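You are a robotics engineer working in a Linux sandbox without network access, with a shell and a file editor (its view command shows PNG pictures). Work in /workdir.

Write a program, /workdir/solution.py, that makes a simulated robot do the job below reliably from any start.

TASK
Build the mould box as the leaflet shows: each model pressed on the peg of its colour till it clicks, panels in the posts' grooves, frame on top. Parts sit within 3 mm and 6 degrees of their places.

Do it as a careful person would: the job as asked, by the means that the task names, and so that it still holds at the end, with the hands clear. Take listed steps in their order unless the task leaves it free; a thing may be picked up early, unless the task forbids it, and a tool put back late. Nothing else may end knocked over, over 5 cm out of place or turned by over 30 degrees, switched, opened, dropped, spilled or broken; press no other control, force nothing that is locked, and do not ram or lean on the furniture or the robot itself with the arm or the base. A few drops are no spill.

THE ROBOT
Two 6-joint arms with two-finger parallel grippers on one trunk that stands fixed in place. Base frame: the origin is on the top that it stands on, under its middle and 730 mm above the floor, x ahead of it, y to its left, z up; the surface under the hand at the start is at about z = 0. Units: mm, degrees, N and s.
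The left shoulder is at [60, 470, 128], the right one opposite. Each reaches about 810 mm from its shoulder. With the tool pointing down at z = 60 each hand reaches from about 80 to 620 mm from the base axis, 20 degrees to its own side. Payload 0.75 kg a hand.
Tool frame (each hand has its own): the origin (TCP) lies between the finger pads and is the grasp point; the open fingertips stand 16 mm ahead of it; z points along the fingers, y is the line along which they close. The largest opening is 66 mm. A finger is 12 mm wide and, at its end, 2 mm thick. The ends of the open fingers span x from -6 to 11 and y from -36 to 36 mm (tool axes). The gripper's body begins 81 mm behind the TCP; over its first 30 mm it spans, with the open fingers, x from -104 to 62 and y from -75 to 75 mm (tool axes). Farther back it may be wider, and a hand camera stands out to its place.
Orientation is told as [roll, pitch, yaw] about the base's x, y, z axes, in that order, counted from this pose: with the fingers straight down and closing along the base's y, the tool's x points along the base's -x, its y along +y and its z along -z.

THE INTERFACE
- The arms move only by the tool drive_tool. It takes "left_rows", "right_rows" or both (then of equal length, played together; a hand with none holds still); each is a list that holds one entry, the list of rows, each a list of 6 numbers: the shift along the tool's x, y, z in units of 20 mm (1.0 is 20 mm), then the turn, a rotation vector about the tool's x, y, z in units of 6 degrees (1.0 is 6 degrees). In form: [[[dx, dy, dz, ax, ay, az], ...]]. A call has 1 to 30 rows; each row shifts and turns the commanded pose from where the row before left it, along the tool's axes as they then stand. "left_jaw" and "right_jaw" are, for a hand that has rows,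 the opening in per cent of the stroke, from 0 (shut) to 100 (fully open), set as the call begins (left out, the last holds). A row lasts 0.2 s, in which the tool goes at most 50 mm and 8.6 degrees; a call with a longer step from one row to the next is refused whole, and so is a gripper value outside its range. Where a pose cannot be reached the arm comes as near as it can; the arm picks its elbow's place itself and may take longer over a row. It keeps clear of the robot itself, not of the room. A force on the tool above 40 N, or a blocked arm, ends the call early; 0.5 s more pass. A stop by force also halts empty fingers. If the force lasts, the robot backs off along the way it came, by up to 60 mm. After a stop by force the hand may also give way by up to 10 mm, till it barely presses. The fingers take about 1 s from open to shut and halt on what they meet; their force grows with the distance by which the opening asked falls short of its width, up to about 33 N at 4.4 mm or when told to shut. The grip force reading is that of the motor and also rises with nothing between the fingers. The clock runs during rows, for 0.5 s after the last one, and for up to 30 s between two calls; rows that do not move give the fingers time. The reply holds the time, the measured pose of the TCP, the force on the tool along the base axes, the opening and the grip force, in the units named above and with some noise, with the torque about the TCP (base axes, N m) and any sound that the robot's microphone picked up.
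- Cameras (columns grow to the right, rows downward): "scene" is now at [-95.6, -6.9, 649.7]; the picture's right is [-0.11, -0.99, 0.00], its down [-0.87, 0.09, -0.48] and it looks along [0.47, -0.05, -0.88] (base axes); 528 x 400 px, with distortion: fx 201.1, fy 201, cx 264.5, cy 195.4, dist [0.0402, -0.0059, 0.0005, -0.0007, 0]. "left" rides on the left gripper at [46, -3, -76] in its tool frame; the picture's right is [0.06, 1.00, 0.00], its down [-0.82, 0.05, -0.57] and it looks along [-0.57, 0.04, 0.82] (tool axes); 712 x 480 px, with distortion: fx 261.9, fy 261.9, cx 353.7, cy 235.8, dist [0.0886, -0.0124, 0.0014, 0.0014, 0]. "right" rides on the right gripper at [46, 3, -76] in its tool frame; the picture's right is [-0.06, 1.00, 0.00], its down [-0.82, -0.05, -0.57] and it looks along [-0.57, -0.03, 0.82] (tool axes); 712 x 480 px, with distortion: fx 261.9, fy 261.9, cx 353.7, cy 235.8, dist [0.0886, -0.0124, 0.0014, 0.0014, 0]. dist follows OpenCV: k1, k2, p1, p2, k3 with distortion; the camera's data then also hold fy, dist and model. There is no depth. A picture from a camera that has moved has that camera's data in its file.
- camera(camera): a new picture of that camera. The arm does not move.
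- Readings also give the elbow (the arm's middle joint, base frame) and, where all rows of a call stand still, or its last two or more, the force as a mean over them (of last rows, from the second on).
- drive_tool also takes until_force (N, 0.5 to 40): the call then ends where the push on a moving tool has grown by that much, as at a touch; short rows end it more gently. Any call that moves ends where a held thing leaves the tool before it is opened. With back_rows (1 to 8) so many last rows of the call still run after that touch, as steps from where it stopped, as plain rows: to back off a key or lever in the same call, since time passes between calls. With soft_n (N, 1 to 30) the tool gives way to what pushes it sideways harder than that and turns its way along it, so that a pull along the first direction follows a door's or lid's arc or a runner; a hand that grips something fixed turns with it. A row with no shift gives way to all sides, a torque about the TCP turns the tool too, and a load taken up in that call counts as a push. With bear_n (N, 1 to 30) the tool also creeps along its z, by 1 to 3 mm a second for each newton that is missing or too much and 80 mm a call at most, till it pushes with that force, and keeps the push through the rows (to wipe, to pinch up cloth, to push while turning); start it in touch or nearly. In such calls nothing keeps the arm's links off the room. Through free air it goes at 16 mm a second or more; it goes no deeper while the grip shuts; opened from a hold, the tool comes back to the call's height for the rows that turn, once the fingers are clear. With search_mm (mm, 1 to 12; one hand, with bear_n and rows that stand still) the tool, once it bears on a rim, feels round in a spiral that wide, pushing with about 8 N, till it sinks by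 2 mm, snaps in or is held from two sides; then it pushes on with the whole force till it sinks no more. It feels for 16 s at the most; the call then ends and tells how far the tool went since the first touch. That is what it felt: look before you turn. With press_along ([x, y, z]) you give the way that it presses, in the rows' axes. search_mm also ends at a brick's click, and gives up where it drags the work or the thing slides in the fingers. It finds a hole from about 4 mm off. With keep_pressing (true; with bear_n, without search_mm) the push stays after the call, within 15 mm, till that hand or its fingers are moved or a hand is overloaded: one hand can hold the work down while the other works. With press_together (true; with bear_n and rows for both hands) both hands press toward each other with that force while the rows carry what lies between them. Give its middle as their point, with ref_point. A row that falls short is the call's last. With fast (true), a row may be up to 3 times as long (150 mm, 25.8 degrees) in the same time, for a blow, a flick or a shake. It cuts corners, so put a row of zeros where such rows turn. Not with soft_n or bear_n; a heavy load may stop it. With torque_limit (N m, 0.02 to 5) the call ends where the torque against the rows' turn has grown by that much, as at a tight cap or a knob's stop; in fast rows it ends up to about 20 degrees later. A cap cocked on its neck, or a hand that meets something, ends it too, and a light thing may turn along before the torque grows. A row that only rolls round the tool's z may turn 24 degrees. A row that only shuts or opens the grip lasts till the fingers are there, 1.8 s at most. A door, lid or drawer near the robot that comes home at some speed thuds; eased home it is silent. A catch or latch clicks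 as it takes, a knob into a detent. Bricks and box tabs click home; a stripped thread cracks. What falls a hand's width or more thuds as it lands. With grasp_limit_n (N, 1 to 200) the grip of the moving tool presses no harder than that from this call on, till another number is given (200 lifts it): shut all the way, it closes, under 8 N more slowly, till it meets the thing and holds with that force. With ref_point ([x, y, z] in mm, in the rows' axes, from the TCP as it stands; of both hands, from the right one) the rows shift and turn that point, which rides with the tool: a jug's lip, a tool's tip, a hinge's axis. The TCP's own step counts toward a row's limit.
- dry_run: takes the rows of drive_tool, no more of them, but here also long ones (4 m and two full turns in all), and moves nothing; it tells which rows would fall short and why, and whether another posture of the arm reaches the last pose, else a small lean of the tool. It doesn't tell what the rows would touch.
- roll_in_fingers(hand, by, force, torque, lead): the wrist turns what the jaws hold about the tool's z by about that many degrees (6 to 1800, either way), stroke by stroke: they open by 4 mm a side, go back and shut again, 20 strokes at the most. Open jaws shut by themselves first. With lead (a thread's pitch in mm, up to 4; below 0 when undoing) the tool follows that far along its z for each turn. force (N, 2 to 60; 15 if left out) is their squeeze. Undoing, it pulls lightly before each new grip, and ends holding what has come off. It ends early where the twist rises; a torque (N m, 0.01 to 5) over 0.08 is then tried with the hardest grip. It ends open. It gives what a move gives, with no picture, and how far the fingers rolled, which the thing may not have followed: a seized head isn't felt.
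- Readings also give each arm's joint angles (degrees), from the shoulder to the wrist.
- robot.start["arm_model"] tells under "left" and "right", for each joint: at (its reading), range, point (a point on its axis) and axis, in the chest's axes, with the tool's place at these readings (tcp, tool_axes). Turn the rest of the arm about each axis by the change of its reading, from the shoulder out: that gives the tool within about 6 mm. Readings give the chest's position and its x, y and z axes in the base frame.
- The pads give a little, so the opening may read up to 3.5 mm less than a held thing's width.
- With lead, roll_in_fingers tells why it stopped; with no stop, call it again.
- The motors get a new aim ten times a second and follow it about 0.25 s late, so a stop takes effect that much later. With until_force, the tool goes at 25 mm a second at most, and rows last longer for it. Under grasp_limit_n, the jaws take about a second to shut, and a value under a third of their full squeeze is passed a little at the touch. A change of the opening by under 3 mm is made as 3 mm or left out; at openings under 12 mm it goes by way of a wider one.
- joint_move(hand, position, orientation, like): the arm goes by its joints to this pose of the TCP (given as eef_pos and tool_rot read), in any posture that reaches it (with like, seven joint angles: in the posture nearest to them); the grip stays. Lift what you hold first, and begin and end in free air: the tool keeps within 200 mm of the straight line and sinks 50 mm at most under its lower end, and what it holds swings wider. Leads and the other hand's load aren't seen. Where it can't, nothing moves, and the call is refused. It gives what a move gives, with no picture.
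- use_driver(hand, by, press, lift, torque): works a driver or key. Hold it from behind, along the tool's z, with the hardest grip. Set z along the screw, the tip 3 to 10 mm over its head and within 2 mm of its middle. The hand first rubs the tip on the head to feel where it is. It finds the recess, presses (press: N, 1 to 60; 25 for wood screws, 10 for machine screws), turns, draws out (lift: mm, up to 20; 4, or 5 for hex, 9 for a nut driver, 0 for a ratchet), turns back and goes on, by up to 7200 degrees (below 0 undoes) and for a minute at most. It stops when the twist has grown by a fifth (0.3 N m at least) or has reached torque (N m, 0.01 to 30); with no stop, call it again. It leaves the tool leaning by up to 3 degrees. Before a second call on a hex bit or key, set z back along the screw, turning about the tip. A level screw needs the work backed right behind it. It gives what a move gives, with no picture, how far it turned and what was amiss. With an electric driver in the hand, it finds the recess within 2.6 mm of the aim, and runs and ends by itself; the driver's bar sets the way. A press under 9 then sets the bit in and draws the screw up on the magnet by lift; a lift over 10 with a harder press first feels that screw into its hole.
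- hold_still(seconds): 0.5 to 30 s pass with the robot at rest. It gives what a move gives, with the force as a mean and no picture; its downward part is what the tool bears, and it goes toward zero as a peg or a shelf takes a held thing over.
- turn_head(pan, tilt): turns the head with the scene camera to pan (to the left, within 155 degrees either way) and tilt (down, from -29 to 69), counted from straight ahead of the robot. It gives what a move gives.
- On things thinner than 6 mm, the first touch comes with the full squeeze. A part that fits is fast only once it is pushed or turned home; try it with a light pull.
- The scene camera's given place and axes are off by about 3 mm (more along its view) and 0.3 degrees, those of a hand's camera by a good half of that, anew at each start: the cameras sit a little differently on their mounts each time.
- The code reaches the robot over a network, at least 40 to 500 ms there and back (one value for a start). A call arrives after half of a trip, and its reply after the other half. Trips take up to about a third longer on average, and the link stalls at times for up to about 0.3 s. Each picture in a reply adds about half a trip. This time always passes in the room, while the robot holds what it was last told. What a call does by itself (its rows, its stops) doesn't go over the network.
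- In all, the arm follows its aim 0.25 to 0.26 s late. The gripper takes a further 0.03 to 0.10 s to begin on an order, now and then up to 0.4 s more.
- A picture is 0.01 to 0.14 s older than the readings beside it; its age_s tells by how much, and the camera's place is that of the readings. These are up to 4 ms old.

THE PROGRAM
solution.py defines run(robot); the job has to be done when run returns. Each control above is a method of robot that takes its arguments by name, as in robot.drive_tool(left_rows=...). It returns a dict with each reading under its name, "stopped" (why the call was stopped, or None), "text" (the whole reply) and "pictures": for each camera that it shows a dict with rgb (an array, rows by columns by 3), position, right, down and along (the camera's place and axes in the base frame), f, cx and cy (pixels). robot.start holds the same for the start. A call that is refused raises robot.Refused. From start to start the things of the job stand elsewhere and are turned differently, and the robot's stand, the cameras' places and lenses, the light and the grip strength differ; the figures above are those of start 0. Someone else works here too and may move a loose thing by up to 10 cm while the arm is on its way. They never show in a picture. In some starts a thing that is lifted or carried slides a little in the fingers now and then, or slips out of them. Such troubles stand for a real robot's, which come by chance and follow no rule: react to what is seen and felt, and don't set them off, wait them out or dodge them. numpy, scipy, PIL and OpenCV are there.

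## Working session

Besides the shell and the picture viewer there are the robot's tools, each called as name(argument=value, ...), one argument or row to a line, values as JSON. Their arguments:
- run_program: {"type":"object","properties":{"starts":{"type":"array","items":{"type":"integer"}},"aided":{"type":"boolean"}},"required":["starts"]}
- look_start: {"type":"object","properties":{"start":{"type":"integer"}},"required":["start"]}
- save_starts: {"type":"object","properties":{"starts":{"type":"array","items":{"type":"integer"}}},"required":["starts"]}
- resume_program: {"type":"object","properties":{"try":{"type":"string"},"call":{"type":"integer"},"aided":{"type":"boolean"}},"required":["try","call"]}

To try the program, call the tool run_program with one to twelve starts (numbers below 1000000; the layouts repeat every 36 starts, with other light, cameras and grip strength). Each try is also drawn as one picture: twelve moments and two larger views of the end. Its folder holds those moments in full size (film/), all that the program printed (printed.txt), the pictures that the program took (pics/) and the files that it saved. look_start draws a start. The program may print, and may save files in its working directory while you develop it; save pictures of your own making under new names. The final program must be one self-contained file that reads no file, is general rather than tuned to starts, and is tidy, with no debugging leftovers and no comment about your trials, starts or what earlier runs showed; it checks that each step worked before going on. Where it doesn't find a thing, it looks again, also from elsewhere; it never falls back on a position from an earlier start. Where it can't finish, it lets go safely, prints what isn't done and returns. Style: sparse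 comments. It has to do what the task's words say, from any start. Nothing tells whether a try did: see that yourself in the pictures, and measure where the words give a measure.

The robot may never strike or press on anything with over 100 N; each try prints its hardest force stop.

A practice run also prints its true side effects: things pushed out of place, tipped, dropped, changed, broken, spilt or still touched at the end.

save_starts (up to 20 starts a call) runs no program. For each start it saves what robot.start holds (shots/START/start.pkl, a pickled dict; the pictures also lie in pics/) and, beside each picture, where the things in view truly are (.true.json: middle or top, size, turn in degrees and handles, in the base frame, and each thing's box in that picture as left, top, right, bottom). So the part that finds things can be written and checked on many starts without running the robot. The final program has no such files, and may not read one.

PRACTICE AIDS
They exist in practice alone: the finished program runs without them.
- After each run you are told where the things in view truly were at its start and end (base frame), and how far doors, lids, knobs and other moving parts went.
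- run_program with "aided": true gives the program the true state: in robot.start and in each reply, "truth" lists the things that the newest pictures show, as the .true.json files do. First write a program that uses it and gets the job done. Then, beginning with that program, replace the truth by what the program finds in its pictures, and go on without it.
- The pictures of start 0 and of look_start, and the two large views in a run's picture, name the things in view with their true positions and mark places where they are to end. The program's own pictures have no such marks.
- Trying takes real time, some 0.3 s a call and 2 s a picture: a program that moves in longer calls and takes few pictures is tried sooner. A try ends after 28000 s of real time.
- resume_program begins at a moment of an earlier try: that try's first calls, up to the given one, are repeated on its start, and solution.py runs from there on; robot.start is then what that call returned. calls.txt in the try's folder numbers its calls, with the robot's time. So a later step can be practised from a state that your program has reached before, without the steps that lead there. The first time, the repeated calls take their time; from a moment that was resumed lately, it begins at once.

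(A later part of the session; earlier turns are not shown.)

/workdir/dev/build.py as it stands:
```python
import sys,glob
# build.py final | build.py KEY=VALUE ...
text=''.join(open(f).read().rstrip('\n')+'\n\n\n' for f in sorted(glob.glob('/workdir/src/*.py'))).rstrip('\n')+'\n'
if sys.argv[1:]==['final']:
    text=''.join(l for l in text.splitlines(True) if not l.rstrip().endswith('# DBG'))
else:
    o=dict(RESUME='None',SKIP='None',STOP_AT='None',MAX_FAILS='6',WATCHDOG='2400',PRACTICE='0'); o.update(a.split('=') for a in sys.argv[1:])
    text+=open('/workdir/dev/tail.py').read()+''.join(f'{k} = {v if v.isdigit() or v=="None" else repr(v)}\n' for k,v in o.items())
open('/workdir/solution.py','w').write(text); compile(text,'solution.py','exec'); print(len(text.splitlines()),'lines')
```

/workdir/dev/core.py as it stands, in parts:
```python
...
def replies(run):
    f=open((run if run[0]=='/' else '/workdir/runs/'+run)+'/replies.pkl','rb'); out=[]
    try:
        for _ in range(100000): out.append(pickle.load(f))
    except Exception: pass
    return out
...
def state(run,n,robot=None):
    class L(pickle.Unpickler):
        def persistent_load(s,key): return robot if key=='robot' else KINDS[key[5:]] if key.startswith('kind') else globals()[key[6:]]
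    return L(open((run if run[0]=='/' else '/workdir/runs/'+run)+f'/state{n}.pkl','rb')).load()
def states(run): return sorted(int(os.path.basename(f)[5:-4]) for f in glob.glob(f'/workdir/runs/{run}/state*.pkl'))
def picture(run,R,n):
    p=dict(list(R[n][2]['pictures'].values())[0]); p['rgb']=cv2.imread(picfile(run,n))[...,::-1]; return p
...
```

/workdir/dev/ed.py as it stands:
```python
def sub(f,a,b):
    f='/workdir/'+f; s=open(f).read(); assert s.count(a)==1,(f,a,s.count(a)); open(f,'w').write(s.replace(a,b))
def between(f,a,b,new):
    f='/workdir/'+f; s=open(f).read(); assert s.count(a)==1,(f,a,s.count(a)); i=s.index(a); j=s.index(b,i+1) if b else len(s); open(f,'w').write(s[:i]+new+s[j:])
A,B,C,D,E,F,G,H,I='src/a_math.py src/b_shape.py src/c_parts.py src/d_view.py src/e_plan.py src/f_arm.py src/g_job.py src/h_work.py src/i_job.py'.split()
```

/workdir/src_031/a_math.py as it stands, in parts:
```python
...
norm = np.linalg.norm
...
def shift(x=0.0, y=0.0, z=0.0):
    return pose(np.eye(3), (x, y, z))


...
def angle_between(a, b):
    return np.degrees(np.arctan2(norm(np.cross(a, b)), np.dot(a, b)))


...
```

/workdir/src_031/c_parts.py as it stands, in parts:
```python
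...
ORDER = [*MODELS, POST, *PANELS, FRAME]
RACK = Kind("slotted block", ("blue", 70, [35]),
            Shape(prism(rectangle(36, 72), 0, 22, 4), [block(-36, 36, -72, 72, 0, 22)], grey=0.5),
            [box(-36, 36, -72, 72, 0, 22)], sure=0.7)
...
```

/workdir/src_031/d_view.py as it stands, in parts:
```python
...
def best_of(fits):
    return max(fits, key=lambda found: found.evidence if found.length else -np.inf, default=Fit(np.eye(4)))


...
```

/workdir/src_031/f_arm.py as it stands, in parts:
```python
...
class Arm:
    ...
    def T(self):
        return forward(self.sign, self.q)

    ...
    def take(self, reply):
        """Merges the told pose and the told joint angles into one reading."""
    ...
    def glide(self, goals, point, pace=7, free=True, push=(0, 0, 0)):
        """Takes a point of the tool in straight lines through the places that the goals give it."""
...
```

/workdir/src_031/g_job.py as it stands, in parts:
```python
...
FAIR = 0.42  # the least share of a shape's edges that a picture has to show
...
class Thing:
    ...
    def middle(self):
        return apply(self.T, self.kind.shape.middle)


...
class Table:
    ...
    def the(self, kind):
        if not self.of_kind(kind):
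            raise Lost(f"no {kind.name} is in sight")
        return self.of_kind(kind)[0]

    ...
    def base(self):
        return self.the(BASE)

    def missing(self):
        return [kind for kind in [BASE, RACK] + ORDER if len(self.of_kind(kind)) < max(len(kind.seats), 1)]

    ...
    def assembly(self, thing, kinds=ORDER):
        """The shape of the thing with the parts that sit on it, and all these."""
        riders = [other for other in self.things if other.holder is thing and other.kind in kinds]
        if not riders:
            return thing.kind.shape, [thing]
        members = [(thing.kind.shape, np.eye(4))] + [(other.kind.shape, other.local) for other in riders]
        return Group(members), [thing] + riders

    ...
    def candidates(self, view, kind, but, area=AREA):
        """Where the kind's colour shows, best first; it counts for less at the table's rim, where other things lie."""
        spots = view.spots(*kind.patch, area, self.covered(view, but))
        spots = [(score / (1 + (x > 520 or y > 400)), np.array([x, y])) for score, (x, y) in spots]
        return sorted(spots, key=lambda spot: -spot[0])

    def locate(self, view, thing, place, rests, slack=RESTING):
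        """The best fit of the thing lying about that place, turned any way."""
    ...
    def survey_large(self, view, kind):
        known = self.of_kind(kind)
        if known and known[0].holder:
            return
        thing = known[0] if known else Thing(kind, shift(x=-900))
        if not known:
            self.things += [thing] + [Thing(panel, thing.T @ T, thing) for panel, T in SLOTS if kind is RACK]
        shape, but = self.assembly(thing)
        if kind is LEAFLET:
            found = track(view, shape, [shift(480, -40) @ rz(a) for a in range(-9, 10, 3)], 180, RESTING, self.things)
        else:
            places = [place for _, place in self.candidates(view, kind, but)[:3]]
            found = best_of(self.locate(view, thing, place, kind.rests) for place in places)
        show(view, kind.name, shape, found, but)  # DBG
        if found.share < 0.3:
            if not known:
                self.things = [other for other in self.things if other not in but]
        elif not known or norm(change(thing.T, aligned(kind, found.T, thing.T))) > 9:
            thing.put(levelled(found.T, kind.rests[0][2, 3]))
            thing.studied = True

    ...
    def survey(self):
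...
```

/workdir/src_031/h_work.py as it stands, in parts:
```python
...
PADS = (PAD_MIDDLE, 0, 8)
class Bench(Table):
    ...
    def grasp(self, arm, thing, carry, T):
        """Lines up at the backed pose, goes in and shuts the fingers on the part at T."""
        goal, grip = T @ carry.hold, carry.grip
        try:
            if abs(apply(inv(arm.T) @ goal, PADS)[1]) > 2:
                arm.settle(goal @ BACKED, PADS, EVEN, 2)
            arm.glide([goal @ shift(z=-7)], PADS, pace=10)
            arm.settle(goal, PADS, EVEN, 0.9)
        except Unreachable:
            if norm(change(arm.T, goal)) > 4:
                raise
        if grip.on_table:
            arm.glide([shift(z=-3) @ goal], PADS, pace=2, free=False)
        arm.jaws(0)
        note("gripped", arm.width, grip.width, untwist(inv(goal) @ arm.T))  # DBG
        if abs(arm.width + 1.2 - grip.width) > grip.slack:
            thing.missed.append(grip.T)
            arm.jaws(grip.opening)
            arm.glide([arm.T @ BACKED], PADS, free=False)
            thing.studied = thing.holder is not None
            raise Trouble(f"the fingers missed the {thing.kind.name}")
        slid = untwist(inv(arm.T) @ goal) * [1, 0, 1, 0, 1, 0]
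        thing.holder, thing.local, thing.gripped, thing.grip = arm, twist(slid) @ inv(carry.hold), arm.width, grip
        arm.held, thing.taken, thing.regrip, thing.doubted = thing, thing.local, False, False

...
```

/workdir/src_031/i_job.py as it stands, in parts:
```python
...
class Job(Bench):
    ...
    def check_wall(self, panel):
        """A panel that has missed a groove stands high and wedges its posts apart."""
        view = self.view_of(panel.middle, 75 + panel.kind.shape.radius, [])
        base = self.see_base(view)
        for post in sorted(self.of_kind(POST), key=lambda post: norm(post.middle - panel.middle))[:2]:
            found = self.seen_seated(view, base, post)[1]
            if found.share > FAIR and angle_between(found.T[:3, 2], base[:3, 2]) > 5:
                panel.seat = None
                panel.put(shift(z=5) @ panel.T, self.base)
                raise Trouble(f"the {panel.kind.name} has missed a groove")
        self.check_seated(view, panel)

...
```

```bash
cd /workdir/dev; python3 - <<'EOF'
from ed import *
sub(G,'''            places = [place for _, place in self.candidates(view, kind, but)[:3]]
            found = best_of(self.locate(view, thing, place, kind.rests) for place in places)
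''','''            places = [place for _, place in self.candidates(view, kind, but)[:3]] + [thing.middle[:2]] * len(known)
            found = best_of(self.locate(view, thing, place, kind.rests) for place in places)
''')
sub(H,"arm.glide([shift(z=-3) @ goal], PADS, pace=2, free=False)","arm.glide([shift(z=-1.5) @ goal], PADS, pace=2, free=False)")
sub(I,"if found.share > FAIR and angle_between(found.T[:3, 2], base[:3, 2]) > 5:","if found.share > FAIR and found.length > 100 and angle_between(found.T[:3, 2], base[:3, 2]) > 5:")
EOF
cat > ts.py <<'EOF'
from core import *
import core,time
def note(*a): pass
for run in sys.argv[1:]:
    R=replies(run); S=states(run)
    scenes=[i for i,r in enumerate(R) if i and r[0]=='camera' and r[1]['camera']=='scene'][1:]
    first=None
    for n in scenes[:3]:
        s=max(k for k in S if k<n) if first is None else first; first=s
        j=state(run,s)
        for a in j.arms: a.take(R[n-1][2])
        j.picture=lambda cam:picture(run,R,n)
        before={t:t.middle for t in j.things}
        fits=[]
        core.show=lambda view,name,shape,found,but,*m: fits.append((name,round(found.share,2),round(found.length),found.T[:2,3].round()))
        t0=time.time(); j.survey()
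        print(run,n,round(time.time()-t0,1),[f for f in fits if f[0]=='slotted block'],'moved/new:',[(t.kind.name,t.middle[:2].round()) for t in j.things if t not in before or norm(before[t]-t.middle)>1],'missing',[k.name for k in j.missing()],'riders',len(j.assembly(j.the(RACK))[1])-1)
EOF
python3 ts.py 032_start132 032_start135 032_start137 032_start127 032_start128 032_start125 032_start131 032_start136 032_start133; grep -h "slotted block" ../runs/032_start13[2567]/log.txt | grep fit | awk '$1<20' | cut -c1-100 | head -8
```

```text
032_start132 352 16.9 [('slotted block', np.float64(0.93), 207, array([352., 152.]))] moved/new: [('slotted block', array([352., 152.])), ('short panel', array([ 396., -214.]))] missing [] riders 0
032_start132 354 15.6 [('slotted block', np.float64(0.93), 224, array([352., 152.]))] moved/new: [('short panel', array([ 396., -214.]))] missing [] riders 0
032_start132 356 15.7 [('slotted block', np.float64(0.91), 210, array([352., 152.]))] moved/new: [('leaflet', array([583., -52.])), ('short panel', array([ 396., -214.]))] missing [] riders 0
032_start135 315 16.6 [('slotted block', np.float64(0.96), 190, array([386., 260.]))] moved/new: [('short panel', array([172., 250.]))] missing [] riders 0
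032_start135 317 15.7 [('slotted block', np.float64(0.95), 211, array([387., 260.]))] moved/new: [('slotted block', array([387., 260.])), ('short panel', array([176., 250.]))] missing [] riders 0
032_start135 319 15.2 [('slotted block', np.float64(0.95), 190, array([386., 259.]))] moved/new: [('short panel', array([172., 250.]))] missing [] riders 0
032_start137 150 12.7 [('slotted block', np.float64(0.72), 518, array([351., 126.]))] moved/new: [('slotted block', array([351., 126.])), ('short panel', array([307.,  95.])), ('short panel', array([336., 116.])), ('long panel', array([366., 136.])), ('long panel', array([395., 157.])), ('post', array([406., -41.])), ('post', array([163., 400.]))] missing [] riders 4
032_start137 349 17.9 [('slotted block', np.float64(0.44), 425, array([346., -84.]))] moved/new: [('slotted block', array([346., -84.])), ('short panel', array([400., -83.])), ('short panel', array([364., -83.])), ('long panel', array([328., -84.])), ('long panel', array([292., -84.])), ('post', array([163., 400.])), ('post', array([301.,  52.])), ('post', array([382., 103.])), ('post', array([301., 145.]))] missing [] riders 4
032_start127 439 12.5 [('slotted block', np.float64(0.85), 173, array([326., 201.]))] moved/new: [('short panel', array([156., 306.]))] missing [] riders 0
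032_start127 441 13.6 [('slotted block', np.float64(0.84), 189, array([326., 202.]))] moved/new: [('short panel', array([156., 306.]))] missing [] riders 0
032_start128 434 17.5 [('slotted block', np.float64(0.84), 201, array([351., 188.]))] moved/new: [('slotted block', array([351., 188.])), ('short panel', array([112., -74.]))] missing [] riders 0
032_start128 436 18.0 [('slotted block', np.float64(0.83), 218, array([351., 188.]))] moved/new: [('short panel', array([112., -74.]))] missing [] riders 0
032_start128 438 15.6 [('slotted block', np.float64(0.83), 202, array([351., 189.]))] moved/new: [('short panel', array([112., -74.]))] missing [] riders 0
032_start125 287 12.0 [('slotted block', np.float64(0.77), 439, array([369., 244.]))] moved/new: [('frame', array([ 283., -359.])), ('post', array([ 136., -104.]))] missing [] riders 4
032_start131 217 12.6 [('slotted block', np.float64(0.75), 405, array([337., 233.]))] moved/new: [('post', array([142., 247.]))] missing [] riders 4
032_start136 247 15.9 [('slotted block', np.float64(0.67), 562, array([349., 226.]))] moved/new: [('post', array([130., 253.]))] missing [] riders 4
032_start136 399 15.9 [('slotted block', np.float64(0.43), 558, array([362., 224.]))] moved/new: [('slotted block', array([362., 224.])), ('short panel', array([309., 232.])), ('short panel', array([344., 227.])), ('long panel', array([380., 222.])), ('long panel', array([416., 217.])), ('frame', array([ 316., -321.])), ('post', array([259., 238.]))] missing [] riders 4
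032_start133 78 13.3 [('slotted block', np.float64(0.68), 613, array([271., 159.]))] moved/new: [('buoy', array([ 198., -298.]))] missing [] riders 4
   6   12.0 fit 3 slotted block 0.67 555 [351.37 152.39   0.02]
   6   11.6 fit 3 slotted block 0.66 524 [386.46 259.42   0.  ]
   6   10.5 fit 3 slotted block 0.67 562 [348.77 225.77  -0.01]
   6   11.6 fit 3 slotted block 0.72 518 [351.12 125.97  -0.03]
```

```bash
cd /workdir; python3 dev/build.py final; python3 dev/lint.py; awk 'length>120' solution.py | wc -l; (timeout -s INT 330 python3 dev/mock.py 9 s m > /tmp/m9.txt 2>&1 &); (timeout -s INT 330 python3 dev/mock.py 22 d > /tmp/m22.txt 2>&1 &); grep -n "#" solution.py | cut -c1-150; sed -n 1,30p solution.py; grep -n "truth\|open(\|note(\|show(\|DBG\|pickle" solution.py
```

```text
1997 lines
unused top: ['run']
unused attrs set()
0
18:# ---------------------------------------------------------------- poses (mm, degrees)
91:# ---------------------------------------------------------------- arm kinematics
138:# ---------------------------------------------------------------- shapes
275:# ---------------------------------------------------------------- the kit
281:PIVOT = np.array([PAD_MIDDLE, 0, 10])  # round which a held part swings
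436:# ---------------------------------------------------------------- the robot's own bulk
438:# a finger from its tip back: z, x from and to, y of the inner and the outer face
476:# round the shoulders the robot refuses to take a hand, going by its readings
480:# beyond the working area, where the room's other things stand
485:# ---------------------------------------------------------------- pictures
488:# middle hue, its spread, least saturation
771:# ---------------------------------------------------------------- planning
773:RELAY = 4.0  # the cost of setting a part down, or passing it to the other hand, on the way
774:BACKED = shift(z=-32)  # where the hand stands for its last look before a grip
908:        # else grow paths from both ends till two of them meet
1022:# ---------------------------------------------------------------- the arms
1024:PLAY = np.array([0.09, 1.08, 0.39, 0.11, 0.08, 0.07])  # degrees that a joint trails its command
1025:SCATTER = np.array([0.07, 0.2, 0.16, 0.15, 0.13, 0.2])  # how far it ends from where it is sent
1026:# degrees that a joint sags, per metre of lever of the elbow, the wrist, the TCP and a point beside it
1029:STIFFNESS = np.array([43, 255, 230, 78, 37, 10])  # N m per radian
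1236:# ---------------------------------------------------------------- knowing where things are
1239:FAIR = 0.42  # the least share of a shape's edges that a picture has to show
1494:# ---------------------------------------------------------------- looking, taking and carrying
1745:# ---------------------------------------------------------------- the job
1747:LEANING = [rx(a) @ ry(-b) for a in (0, 8) for b in (0, 8)]  # a post upright, and pushed away from its grooves
"""Builds the mould box: models on their pegs, posts, long panels, short panels, frame."""
import contextlib
import copy
import functools
import itertools

import cv2
import numpy as np
from scipy.optimize import least_squares
from scipy.spatial import ConvexHull
from scipy.spatial.distance import cdist
from scipy.spatial.transform import Rotation

norm = np.linalg.norm
inv = np.linalg.inv


# ---------------------------------------------------------------- poses (mm, degrees)

def turn(axis, angle):
    a = np.radians(np.asarray(angle, float))
    i, j = (axis + 1) % 3, (axis + 2) % 3
    T = np.zeros(a.shape + (4, 4))
    T[..., axis, axis] = T[..., 3, 3] = 1
    T[..., i, i] = T[..., j, j] = np.cos(a)
    T[..., j, i], T[..., i, j] = np.sin(a), -np.sin(a)
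    return T


def rx(angle):
```

```bash
cd /workdir; sed -n 120,249p src/e_plan.py | grep -v '# DBG$'; sed -n 1,149p src/d_view.py | grep -v '# DBG$'
```

```text
        ends = forward(self.sign, np.array([a, b]))[:, :3, 3]
        weight, scatter = np.array([1, 1, 1, 0.4, 0.4, 0.3]), np.array([6, 12, 16, 15, 15, 40])

        def free(p, q, margin):
            path = np.linspace(p, q, int((abs(q - p) * weight).max() / 2) + 3)
            away = norm(forward(self.sign, path)[:, None, :3, 3] - ends, axis=-1)
            needed = np.minimum(margin, (at_ends + away / 5).min(1))
            return (np.minimum(*self.room(path, opening, load)) >= needed).all()

        for margin in (24, 14):
            if free(a, b, margin):
                return [a, b]
            for spread in np.linspace(0.25, 1.5, 80):
                shares = [0.5] if RANDOM.random() < 0.5 else [0.1, 0.9]
                step = spread * ([0, -14, 0, 0, 0, 0] + RANDOM.normal(size=(len(shares), 6)) * scatter)
                stops = [a, *np.clip(a + np.outer(shares, b - a) + step, *LIMITS.T), b]
                if all(free(p, q, margin) for p, q in zip(stops, stops[1:])):
                    return stops
        # else grow paths from both ends till two of them meet
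        trees = [[[a]], [[b]]]
        for k in range(900):
            own, other, margin = trees[k % 2], trees[1 - k % 2], 14 if k < 500 else 7
            path = own[int(len(own) * RANDOM.random() ** 2)]
            q = np.clip(path[-1] + RANDOM.uniform(0.2, 1.6) * RANDOM.normal(size=6) * scatter, *LIMITS.T)
            if free(path[-1], q, margin):
                own.append(path + [q])
                for rest in sorted(other, key=lambda rest: norm((rest[-1] - q) * weight))[:2]:
                    if free(q, rest[-1], margin):
                        return (own[-1] + rest[::-1])[::-1 if k % 2 else 1]
        raise Trouble("no free way for the arm")

    def viewpoints(self, target, distance, leans=(0, 20, 35), need=15):
        """Tool poses that show the target above the fingers, with their costs and postures."""
        poses = np.array([shift(*target) @ rz(way) @ ry(lean) @ rz(yaw - way) @ DOWN @ shift(-8, 0, -distance)
                          for lean in leans for way in range(0, 360 if lean else 1, 45) for yaw in range(0, 360, 30)])
        q = inverse(self.sign, poses)
        keep = self.spare(q) > 4
        if keep.any():
            keep[keep] = np.minimum(*self.room(q[keep], 66)) > need
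        return poses[keep], q[keep]


class Carry:
    """One move of a part by one arm: the grip (in the part's own frame), where it goes, and who takes it over."""

    def __init__(self, cost, sign=0, grip=None, hold=None, goal=None, seat=None, onward=None):
        self.cost, self.sign, self.grip, self.hold = cost, sign, grip, hold
        self.goal, self.seat, self.onward = goal, seat, onward


class Planner:
    """Finds how to bring a part to one of its seats, by way of the table or of the other hand if need be.

    Its tables tell, per arm and grip, the cost of having the part somewhere and the tool's pose there."""

    def __init__(self, kind, spaces, grips):
        self.kind, self.spaces, self.grips = kind, spaces, grips
        self.holds = kind.same[None] @ np.array([grip.T for grip in grips])[:, None]
        self.own_cost = np.array([grip.cost for grip in grips]) / 2

    def table(self, T, lift, wanted=True):
        tools = T @ self.holds
        costs = np.full((2, *tools.shape[:2]), np.inf)
        for space, cost, rows in zip(self.spaces, costs, np.broadcast_to(wanted, costs.shape[:2])):
            for opening in {grip.opening for grip in self.grips}:
                some = rows & [grip.opening == opening for grip in self.grips]
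                cost[some] = space.rate(tools[some].reshape(-1, 4, 4), opening, lift).reshape(-1, tools.shape[1])
        return costs.min(2) + self.own_cost, tools[np.arange(len(tools)), costs.argmin(2)]

    def holding(self, sign, T):
        """The table for a part at T that this arm holds by the last of the grips."""
        costs = np.full((2, len(self.holds)), np.inf)
        costs[[space.sign for space in self.spaces].index(sign), -1] = 0
        return costs, np.array([T @ self.holds[:, 0]] * 2)

    def meeting(self, giver, taker):
        """The cost of the best place in mid air for the part to change hands, and that place."""
        sides = [(space, carry.grip.opening, *space.awkwardness(MID_AIR @ carry.hold))
                 for carry in (giver, taker) for space in self.spaces if space.sign == carry.sign]
        costs = sides[0][2] + sides[1][2]
        for k in np.argsort(costs)[:min(np.isfinite(costs).sum(), 25)]:
            room = min(np.min(space.room(q[k], opening)) for space, opening, _, q in sides)
            gap = min(gap_between(*(limb_at(space.sign, q[k, 0] - told * space.offsets, opening)
                                    for space, opening, _, q in sides)) for told in (0, 1))
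            if room > 22 and gap > 12:
                return costs[k], MID_AIR[k]
        return np.inf, None

    def handover(self, T, source, end, best):
        """A carry that ends in the other hand, if there is a better one than best."""
        pairs, start = [], source[0] - self.own_cost
        end = np.where([grip.passing for grip in self.grips], end.min() + RELAY + 1, end)
        hands = [[hand_at(hold, grip.opening) for hold in holds] for grip, holds in zip(self.grips, self.holds)]
        for a, g in np.argwhere(RELAY + start + end.min() < best.cost):
            giver = Carry(RELAY + start[a, g], self.spaces[a].sign, self.grips[g], inv(T) @ source[1][a, g])
            giving = hand_at(giver.hold, giver.grip.opening)
            for k in np.flatnonzero(giver.cost + end[1 - a] < best.cost):
                for hold, taking in zip(self.holds[k], hands[k]):
                    if (gap := gap_between(giving, taking)) > 12:
                        cost = end[1 - a, k] + 3 * max(0, 1 - (gap - 12) / 24) ** 2
                        pairs.append((giver, Carry(cost, self.spaces[1 - a].sign, self.grips[k], hold)))
        for giver, taker in sorted(pairs, key=lambda pair: pair[0].cost + pair[1].cost)[:40]:
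            if giver.cost + taker.cost + 0.8 < best.cost:
                cost, goal = self.meeting(giver, taker)
                if giver.cost + taker.cost + cost < best.cost:
                    best = Carry(giver.cost + taker.cost + cost, giver.sign, giver.grip, giver.hold, goal, onward=taker)
        return best

    def plan(self, T, source, seats, spots, regrip):
        """source: the table for taking hold; seats: the free ones by number; spots: free places with penalties."""
        def carry(table, extra, seat=None):
            costs = source[0] + table[0] + extra
            at = np.unravel_index(costs.argmin(), costs.shape)
            hold = inv(T) @ source[1][at]
            return Carry(costs[at], self.spaces[at[0]].sign, self.grips[at[1]], hold, table[1][at] @ inv(hold), seat)

        ends = {number: self.table(seat, self.kind.entry + 22) for number, seat in seats.items()}
        best = min((carry(table, 4 * RELAY * regrip, number) for number, table in ends.items()),
                   key=lambda found: found.cost)
        start, end = source[0], np.min([costs for costs, _ in ends.values()], 0)
        if self.kind in PANELS:
            return self.handover(T, source, end, best)
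        wanted, idle = (start < start.min() + 2.5) | (end < end.min() + 2.5), 0
        for penalty, spot in spots:
            if not RELAY + penalty + start.min() + end.min() < best.cost - 0.3 or idle > 40 and best.cost < 2.5 * RELAY:
                break
            there = self.table(spot, 40, wanted)
            found = carry(there, RELAY + penalty + min((there[0] + end).min(), end.min() + 2 * RELAY))
            best, idle = (found, 0) if found.cost < best.cost - 0.1 else (best, idle + 1)
        return best
# ---------------------------------------------------------------- pictures

OPPONENT = np.array([[0.577, 0.577, 0.577], [0.707, -0.707, 0], [0.408, 0.408, -0.816]], np.float32)
# middle hue, its spread, least saturation
HUES = {"red": (2, 10, 0.4), "orange": (19, 7, 0.52), "yellow": (49, 9, 0.38), "blue": (203, 20, 0.28),
        "pale blue": (203, 20, 0.19), "purple": (265, 25, 0.22)}


def camera_pose(picture):
    R = np.c_[picture["right"], picture["down"], picture["along"]]
    return pose(Rotation.from_matrix(R).as_matrix(), picture["position"])


def white_of(picture):
    pixels = cv2.blur(picture["rgb"].astype(np.float32), (5, 5)).reshape(-1, 3)[::7]
    pale = pixels[pixels.min(1) >= 0.75 * pixels.max(1)]
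    low, high = np.percentile(pale.sum(1), [70, 92])
    return pale[(pale.sum(1) >= low) & (pale.sum(1) <= high)].mean(0)


def sample(image, pixels):
    return cv2.remap(image, pixels.astype(np.float32), None, cv2.INTER_LINEAR, borderMode=cv2.BORDER_REPLICATE)


def matched(miss, strength):
    return np.clip(strength - 0.6, 0, 1) * np.exp(-(miss / 0.9) ** 2)


class View:
    """One picture, its camera's pose T, and the things known to stand in the way: (owner, shape, pose)."""

    def __init__(self, picture, T, white):
        self.T, self.blockers, self.least_grey = T, [], 0
        self.f = np.array([picture["f"], picture["fy"]])
        self.c = np.array([picture["cx"], picture["cy"]])
        self.dist = np.array(picture["dist"], float)
        self.load((picture["rgb"] * 160.0 / white).astype(np.float32))

    def load(self, rgb):
        self.raw, self.rgb = rgb, cv2.GaussianBlur(rgb, (0, 0), 0.7)
        self.image = self.rgb @ OPPONENT.T
        self.size = np.array(rgb.shape[1::-1])
        self.grain = 1.0 + 1.6 * np.median(norm(np.diff(self.image, axis=1), axis=2))
        self.ridges = {}

    def coarse(self):
        small = copy.copy(self)
        small.f, small.c = self.f / 4, (self.c - 1.5) / 4
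        small.load(cv2.resize(self.rgb, None, fx=0.25, fy=0.25, interpolation=cv2.INTER_AREA))
        return small

    def in_hand(self, tool):
        """The view counted from the tool, with the shade between the fingers lightened."""
        other, back = copy.copy(self), inv(tool)
        other.T, other.blockers = back @ self.T, [(owner, shape, back @ T) for owner, shape, T in self.blockers]
        other.load(np.sqrt(640 * np.maximum(self.raw, 1)))
        other.least_grey = 1
        return other

    def project(self, points):
        p = (points - self.T[:3, 3]) @ self.T[:3, :3]
        depth = np.maximum(p[..., 2], 1e-3)
        x, y = p[..., 0] / depth, p[..., 1] / depth
        r = np.minimum(x * x + y * y, 4)
        k1, k2, p1, p2, k3 = self.dist
        return np.stack([x * k + 2 * p1 * x * y + p2 * (r + 2 * x * x),
                         y * k + p1 * (r + 2 * y * y) + 2 * p2 * x * y], -1) * self.f + self.c

    def scale(self, point):
        """Millimetres per pixel."""
        return max((point - self.T[:3, 3]) @ self.T[:3, 2], 20.0) / self.f[0]

    def sees(self, points, but=()):
        uv = self.project(points)
        seen = ((uv > 3) & (uv < self.size - 4)).all(1)
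        for owner, shape, T in self.blockers:
            if seen.any() and owner not in but:
                back = inv(T)
                seen[seen] = ~shape.hides(apply(back, self.T[:3, 3]), apply(back, points[seen]), 0.6)
        return seen

    def likeness(self, colour):
        hue, saturation, value = cv2.split(cv2.cvtColor(self.rgb / 160, cv2.COLOR_RGB2HSV))
        if colour == "dark":
            return np.clip((0.62 - value) / 0.16, 0, 1) * np.clip((0.34 - saturation) / 0.1, 0, 1)
        middle, spread, least = HUES[colour]
        near = np.clip(1.7 - abs((hue - middle + 180) % 360 - 180) / spread, 0, 1)
        return near * np.clip((saturation - least) / 0.15 + 0.5, 0, 1) * (value > 0.12)

    def tint(self, colour, points):
        return sample(self.likeness(colour), self.project(points)[None])[0]

    def cover(self, hulls, balls=()):
        """The part of the picture that these convex pieces and balls take up."""
        mask = np.zeros(self.rgb.shape[:2], np.uint8)
        for hull in hulls:
            uv = self.project(hull[(hull - self.T[:3, 3]) @ self.T[:3, 2] > 8])
            if len(uv) > 2:
                cv2.fillConvexPoly(mask, cv2.convexHull(np.clip(uv, -5000, 5000).round().astype(np.int32)), 1)
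        for *centre, r in balls:
            uv = np.clip(self.project(np.array(centre)), -5000, 5000)
            cv2.circle(mask, (int(uv[0]), int(uv[1])), int(1.1 * r / self.scale(np.array(centre))), 1, -1)
        return cv2.dilate(mask, np.ones((3, 3), np.uint8), iterations=int(self.f[0] / 120)) > 0

    def spots(self, colour, radius, heights, area, covered):
        """Places (x, y) in the area where a patch of that colour and about that radius stands out, best first."""
        cell, rim = 3 + radius // 30, 30 + 1.5 * radius
        x, y = np.meshgrid(np.arange(area[0] - rim, area[1] + rim, cell), np.arange(area[2] - rim, area[3] + rim, cell))
        like = np.pad((self.likeness(colour) * ~covered)[1:-1, 1:-1], 1)
        top = np.mean([sample(like, self.project(np.stack([x, y, np.full(x.shape, z)], -1))) for z in heights], 0)
        score = cv2.GaussianBlur(top, (0, 0), 0.6 * radius / cell) - cv2.GaussianBlur(top, (0, 0), 1.7 * radius / cell)
        width = 2 * int(1.5 * radius / cell) + 1
        peaks = (score >= cv2.dilate(score, np.ones((width, width), np.uint8))) & (score > 0.015)
        peaks &= (x >= area[0]) & (x <= area[1]) & (y >= area[2]) & (y <= area[3])
        return sorted(zip(score[peaks], np.c_[x[peaks], y[peaks]]), key=lambda entry: -entry[0])

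    def edges(self, shape, T, but=()):
        """The shape's visible edge points (own frame), with their pixels, normals and lengths in the picture."""
        found = shape.edges(apply(inv(T), self.T[:3, 3]))
        found = found[self.sees(apply(T, found[:, :3]), but)]
        uv = self.project(apply(T, found[:, :3]))
        along = self.project(apply(T, found[:, :3] + 0.1 * found[:, 3:])) - uv
        length = norm(along, axis=1) + 1e-9
        return found[:, :3], uv, along[:, ::-1] * [1, -1] / length[:, None], np.minimum(10 * length, 12)

    def nearest_edges(self, uv, normal, reach, grey):
        """Distance along each normal to the likeliest edge, and its strength over the grain."""
        t = np.arange(-reach - 1, reach + 1.01, 0.5)
        across = uv[:, None] + normal[:, None] * t[:, None]
        side = (normal[:, ::-1] * [1, -1])[:, None]
        channels = np.array([max(grey, self.least_grey), 1, 1])
        profile = sum(sample(self.image, across + k * side) for k in (-1, 0, 1)) * channels / 3
        slope, t = norm(profile[:, 2:] - profile[:, :-2], axis=2), t[1:-1]
        peak = (slope[:, 1:-1] >= slope[:, :-2]) & (slope[:, 1:-1] > slope[:, 2:])
        capped = np.minimum(slope[:, 1:-1], 4 * self.grain) + 0.15 * slope[:, 1:-1]
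        i = np.argmax(capped * peak * np.exp(-0.5 * (t[1:-1] / (0.7 * reach)) ** 2), 1) + 1
        row = np.arange(len(i))
        a, b, c = slope[row, i - 1], slope[row, i], slope[row, i + 1]
        fine = np.clip(0.25 * (c - a) / np.maximum(2 * b - a - c, 1e-6), -0.25, 0.25)
        return t[i] + fine, b * peak[row, i - 1] / self.grain

    def evidence(self, shape, T, but):
        """How much more of the shape's edges shows than by chance, counting edges that coincide in the picture once."""
        _, uv, normal, length = self.edges(shape, T, but)
        if not len(uv):
            return 0.0
        apart = uv - uv[:, None]
        across = (apart * normal[:, None]).sum(2) ** 2
```

```bash
cd /workdir; for i in $(seq 1 66); do pgrep -f dev/mock.py >/dev/null || break; sleep 5; done; cat /tmp/m9.txt | cut -c1-200; echo; cat /tmp/m22.txt | cut -c1-200
```

```text
MOCK slide cask
MOCK slide cask
MOCK slide post
MOCK slide post
MOCK slide post
MOCK slide post
MOCK slide post
MOCK slide post
MOCK slide post
MOCK slide post
MOCK slide post
MOCK slide post
MOCK slide post
MOCK slide long panel
the long panel won't go into its place as it is held
MOCK slide long panel
MOCK slide long panel
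MOCK slide long panel
MOCK slide long panel
MOCK slide long panel
MOCK slide short panel
MOCK slide short panel
MOCK slide short panel
MOCK slide short panel
MOCK slide short panel
The mould box is built.
post 0.0; post 0.0; post 0.2; post 0.1; short panel 0.0; short panel 0.2; long panel 0.3; long panel 0.1; frame 0.1; buoy 0.2; cask 0.6; capstan 0.2; 

MOCK drop post [ 339.85 -242.3     0.  ]
the post slipped out of the fingers
the post doesn't lie as it did
MOCK drop post [ 364.22 -192.04    0.  ]
the post slipped out of the fingers
MOCK drop long panel [467.16 -86.8    0.  ]
the long panel slipped out of the fingers
no way to bring the long panel to its place
no way to bring the long panel to its place
no way to bring the long panel to its place
no way to bring the long panel to its place
no way to bring the long panel to its place
no way to bring the long panel to its place
no way to bring the long panel to its place
no way to bring the long panel to its place
no way to bring the long panel to its place
no way to bring the long panel to its place
no way to bring the long panel to its place
no way to bring the long panel to its place
no way to bring the long panel to its place
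no way to bring the long panel to its place
no way to bring the long panel to its place
Not done: long panel, short panel, frame
post 1.2; post 0.5; post 0.0; post 0.0; short panel 209.8; short panel 193.2; long panel 116.9; long panel 0.3; frame 299.1; buoy 0.1; cask 0.1; capstan 0.1; 
```

```bash
cd /workdir; rm -rf src_031; cp -r src src_033; cp solution.py src_033/final.txt; md5sum solution.py; tail -3 solution.py
```

```text
e30f2d0e00dcfbb97c078eb33f4fe47a  solution.py

def run(robot):
    Job(robot).build()
```

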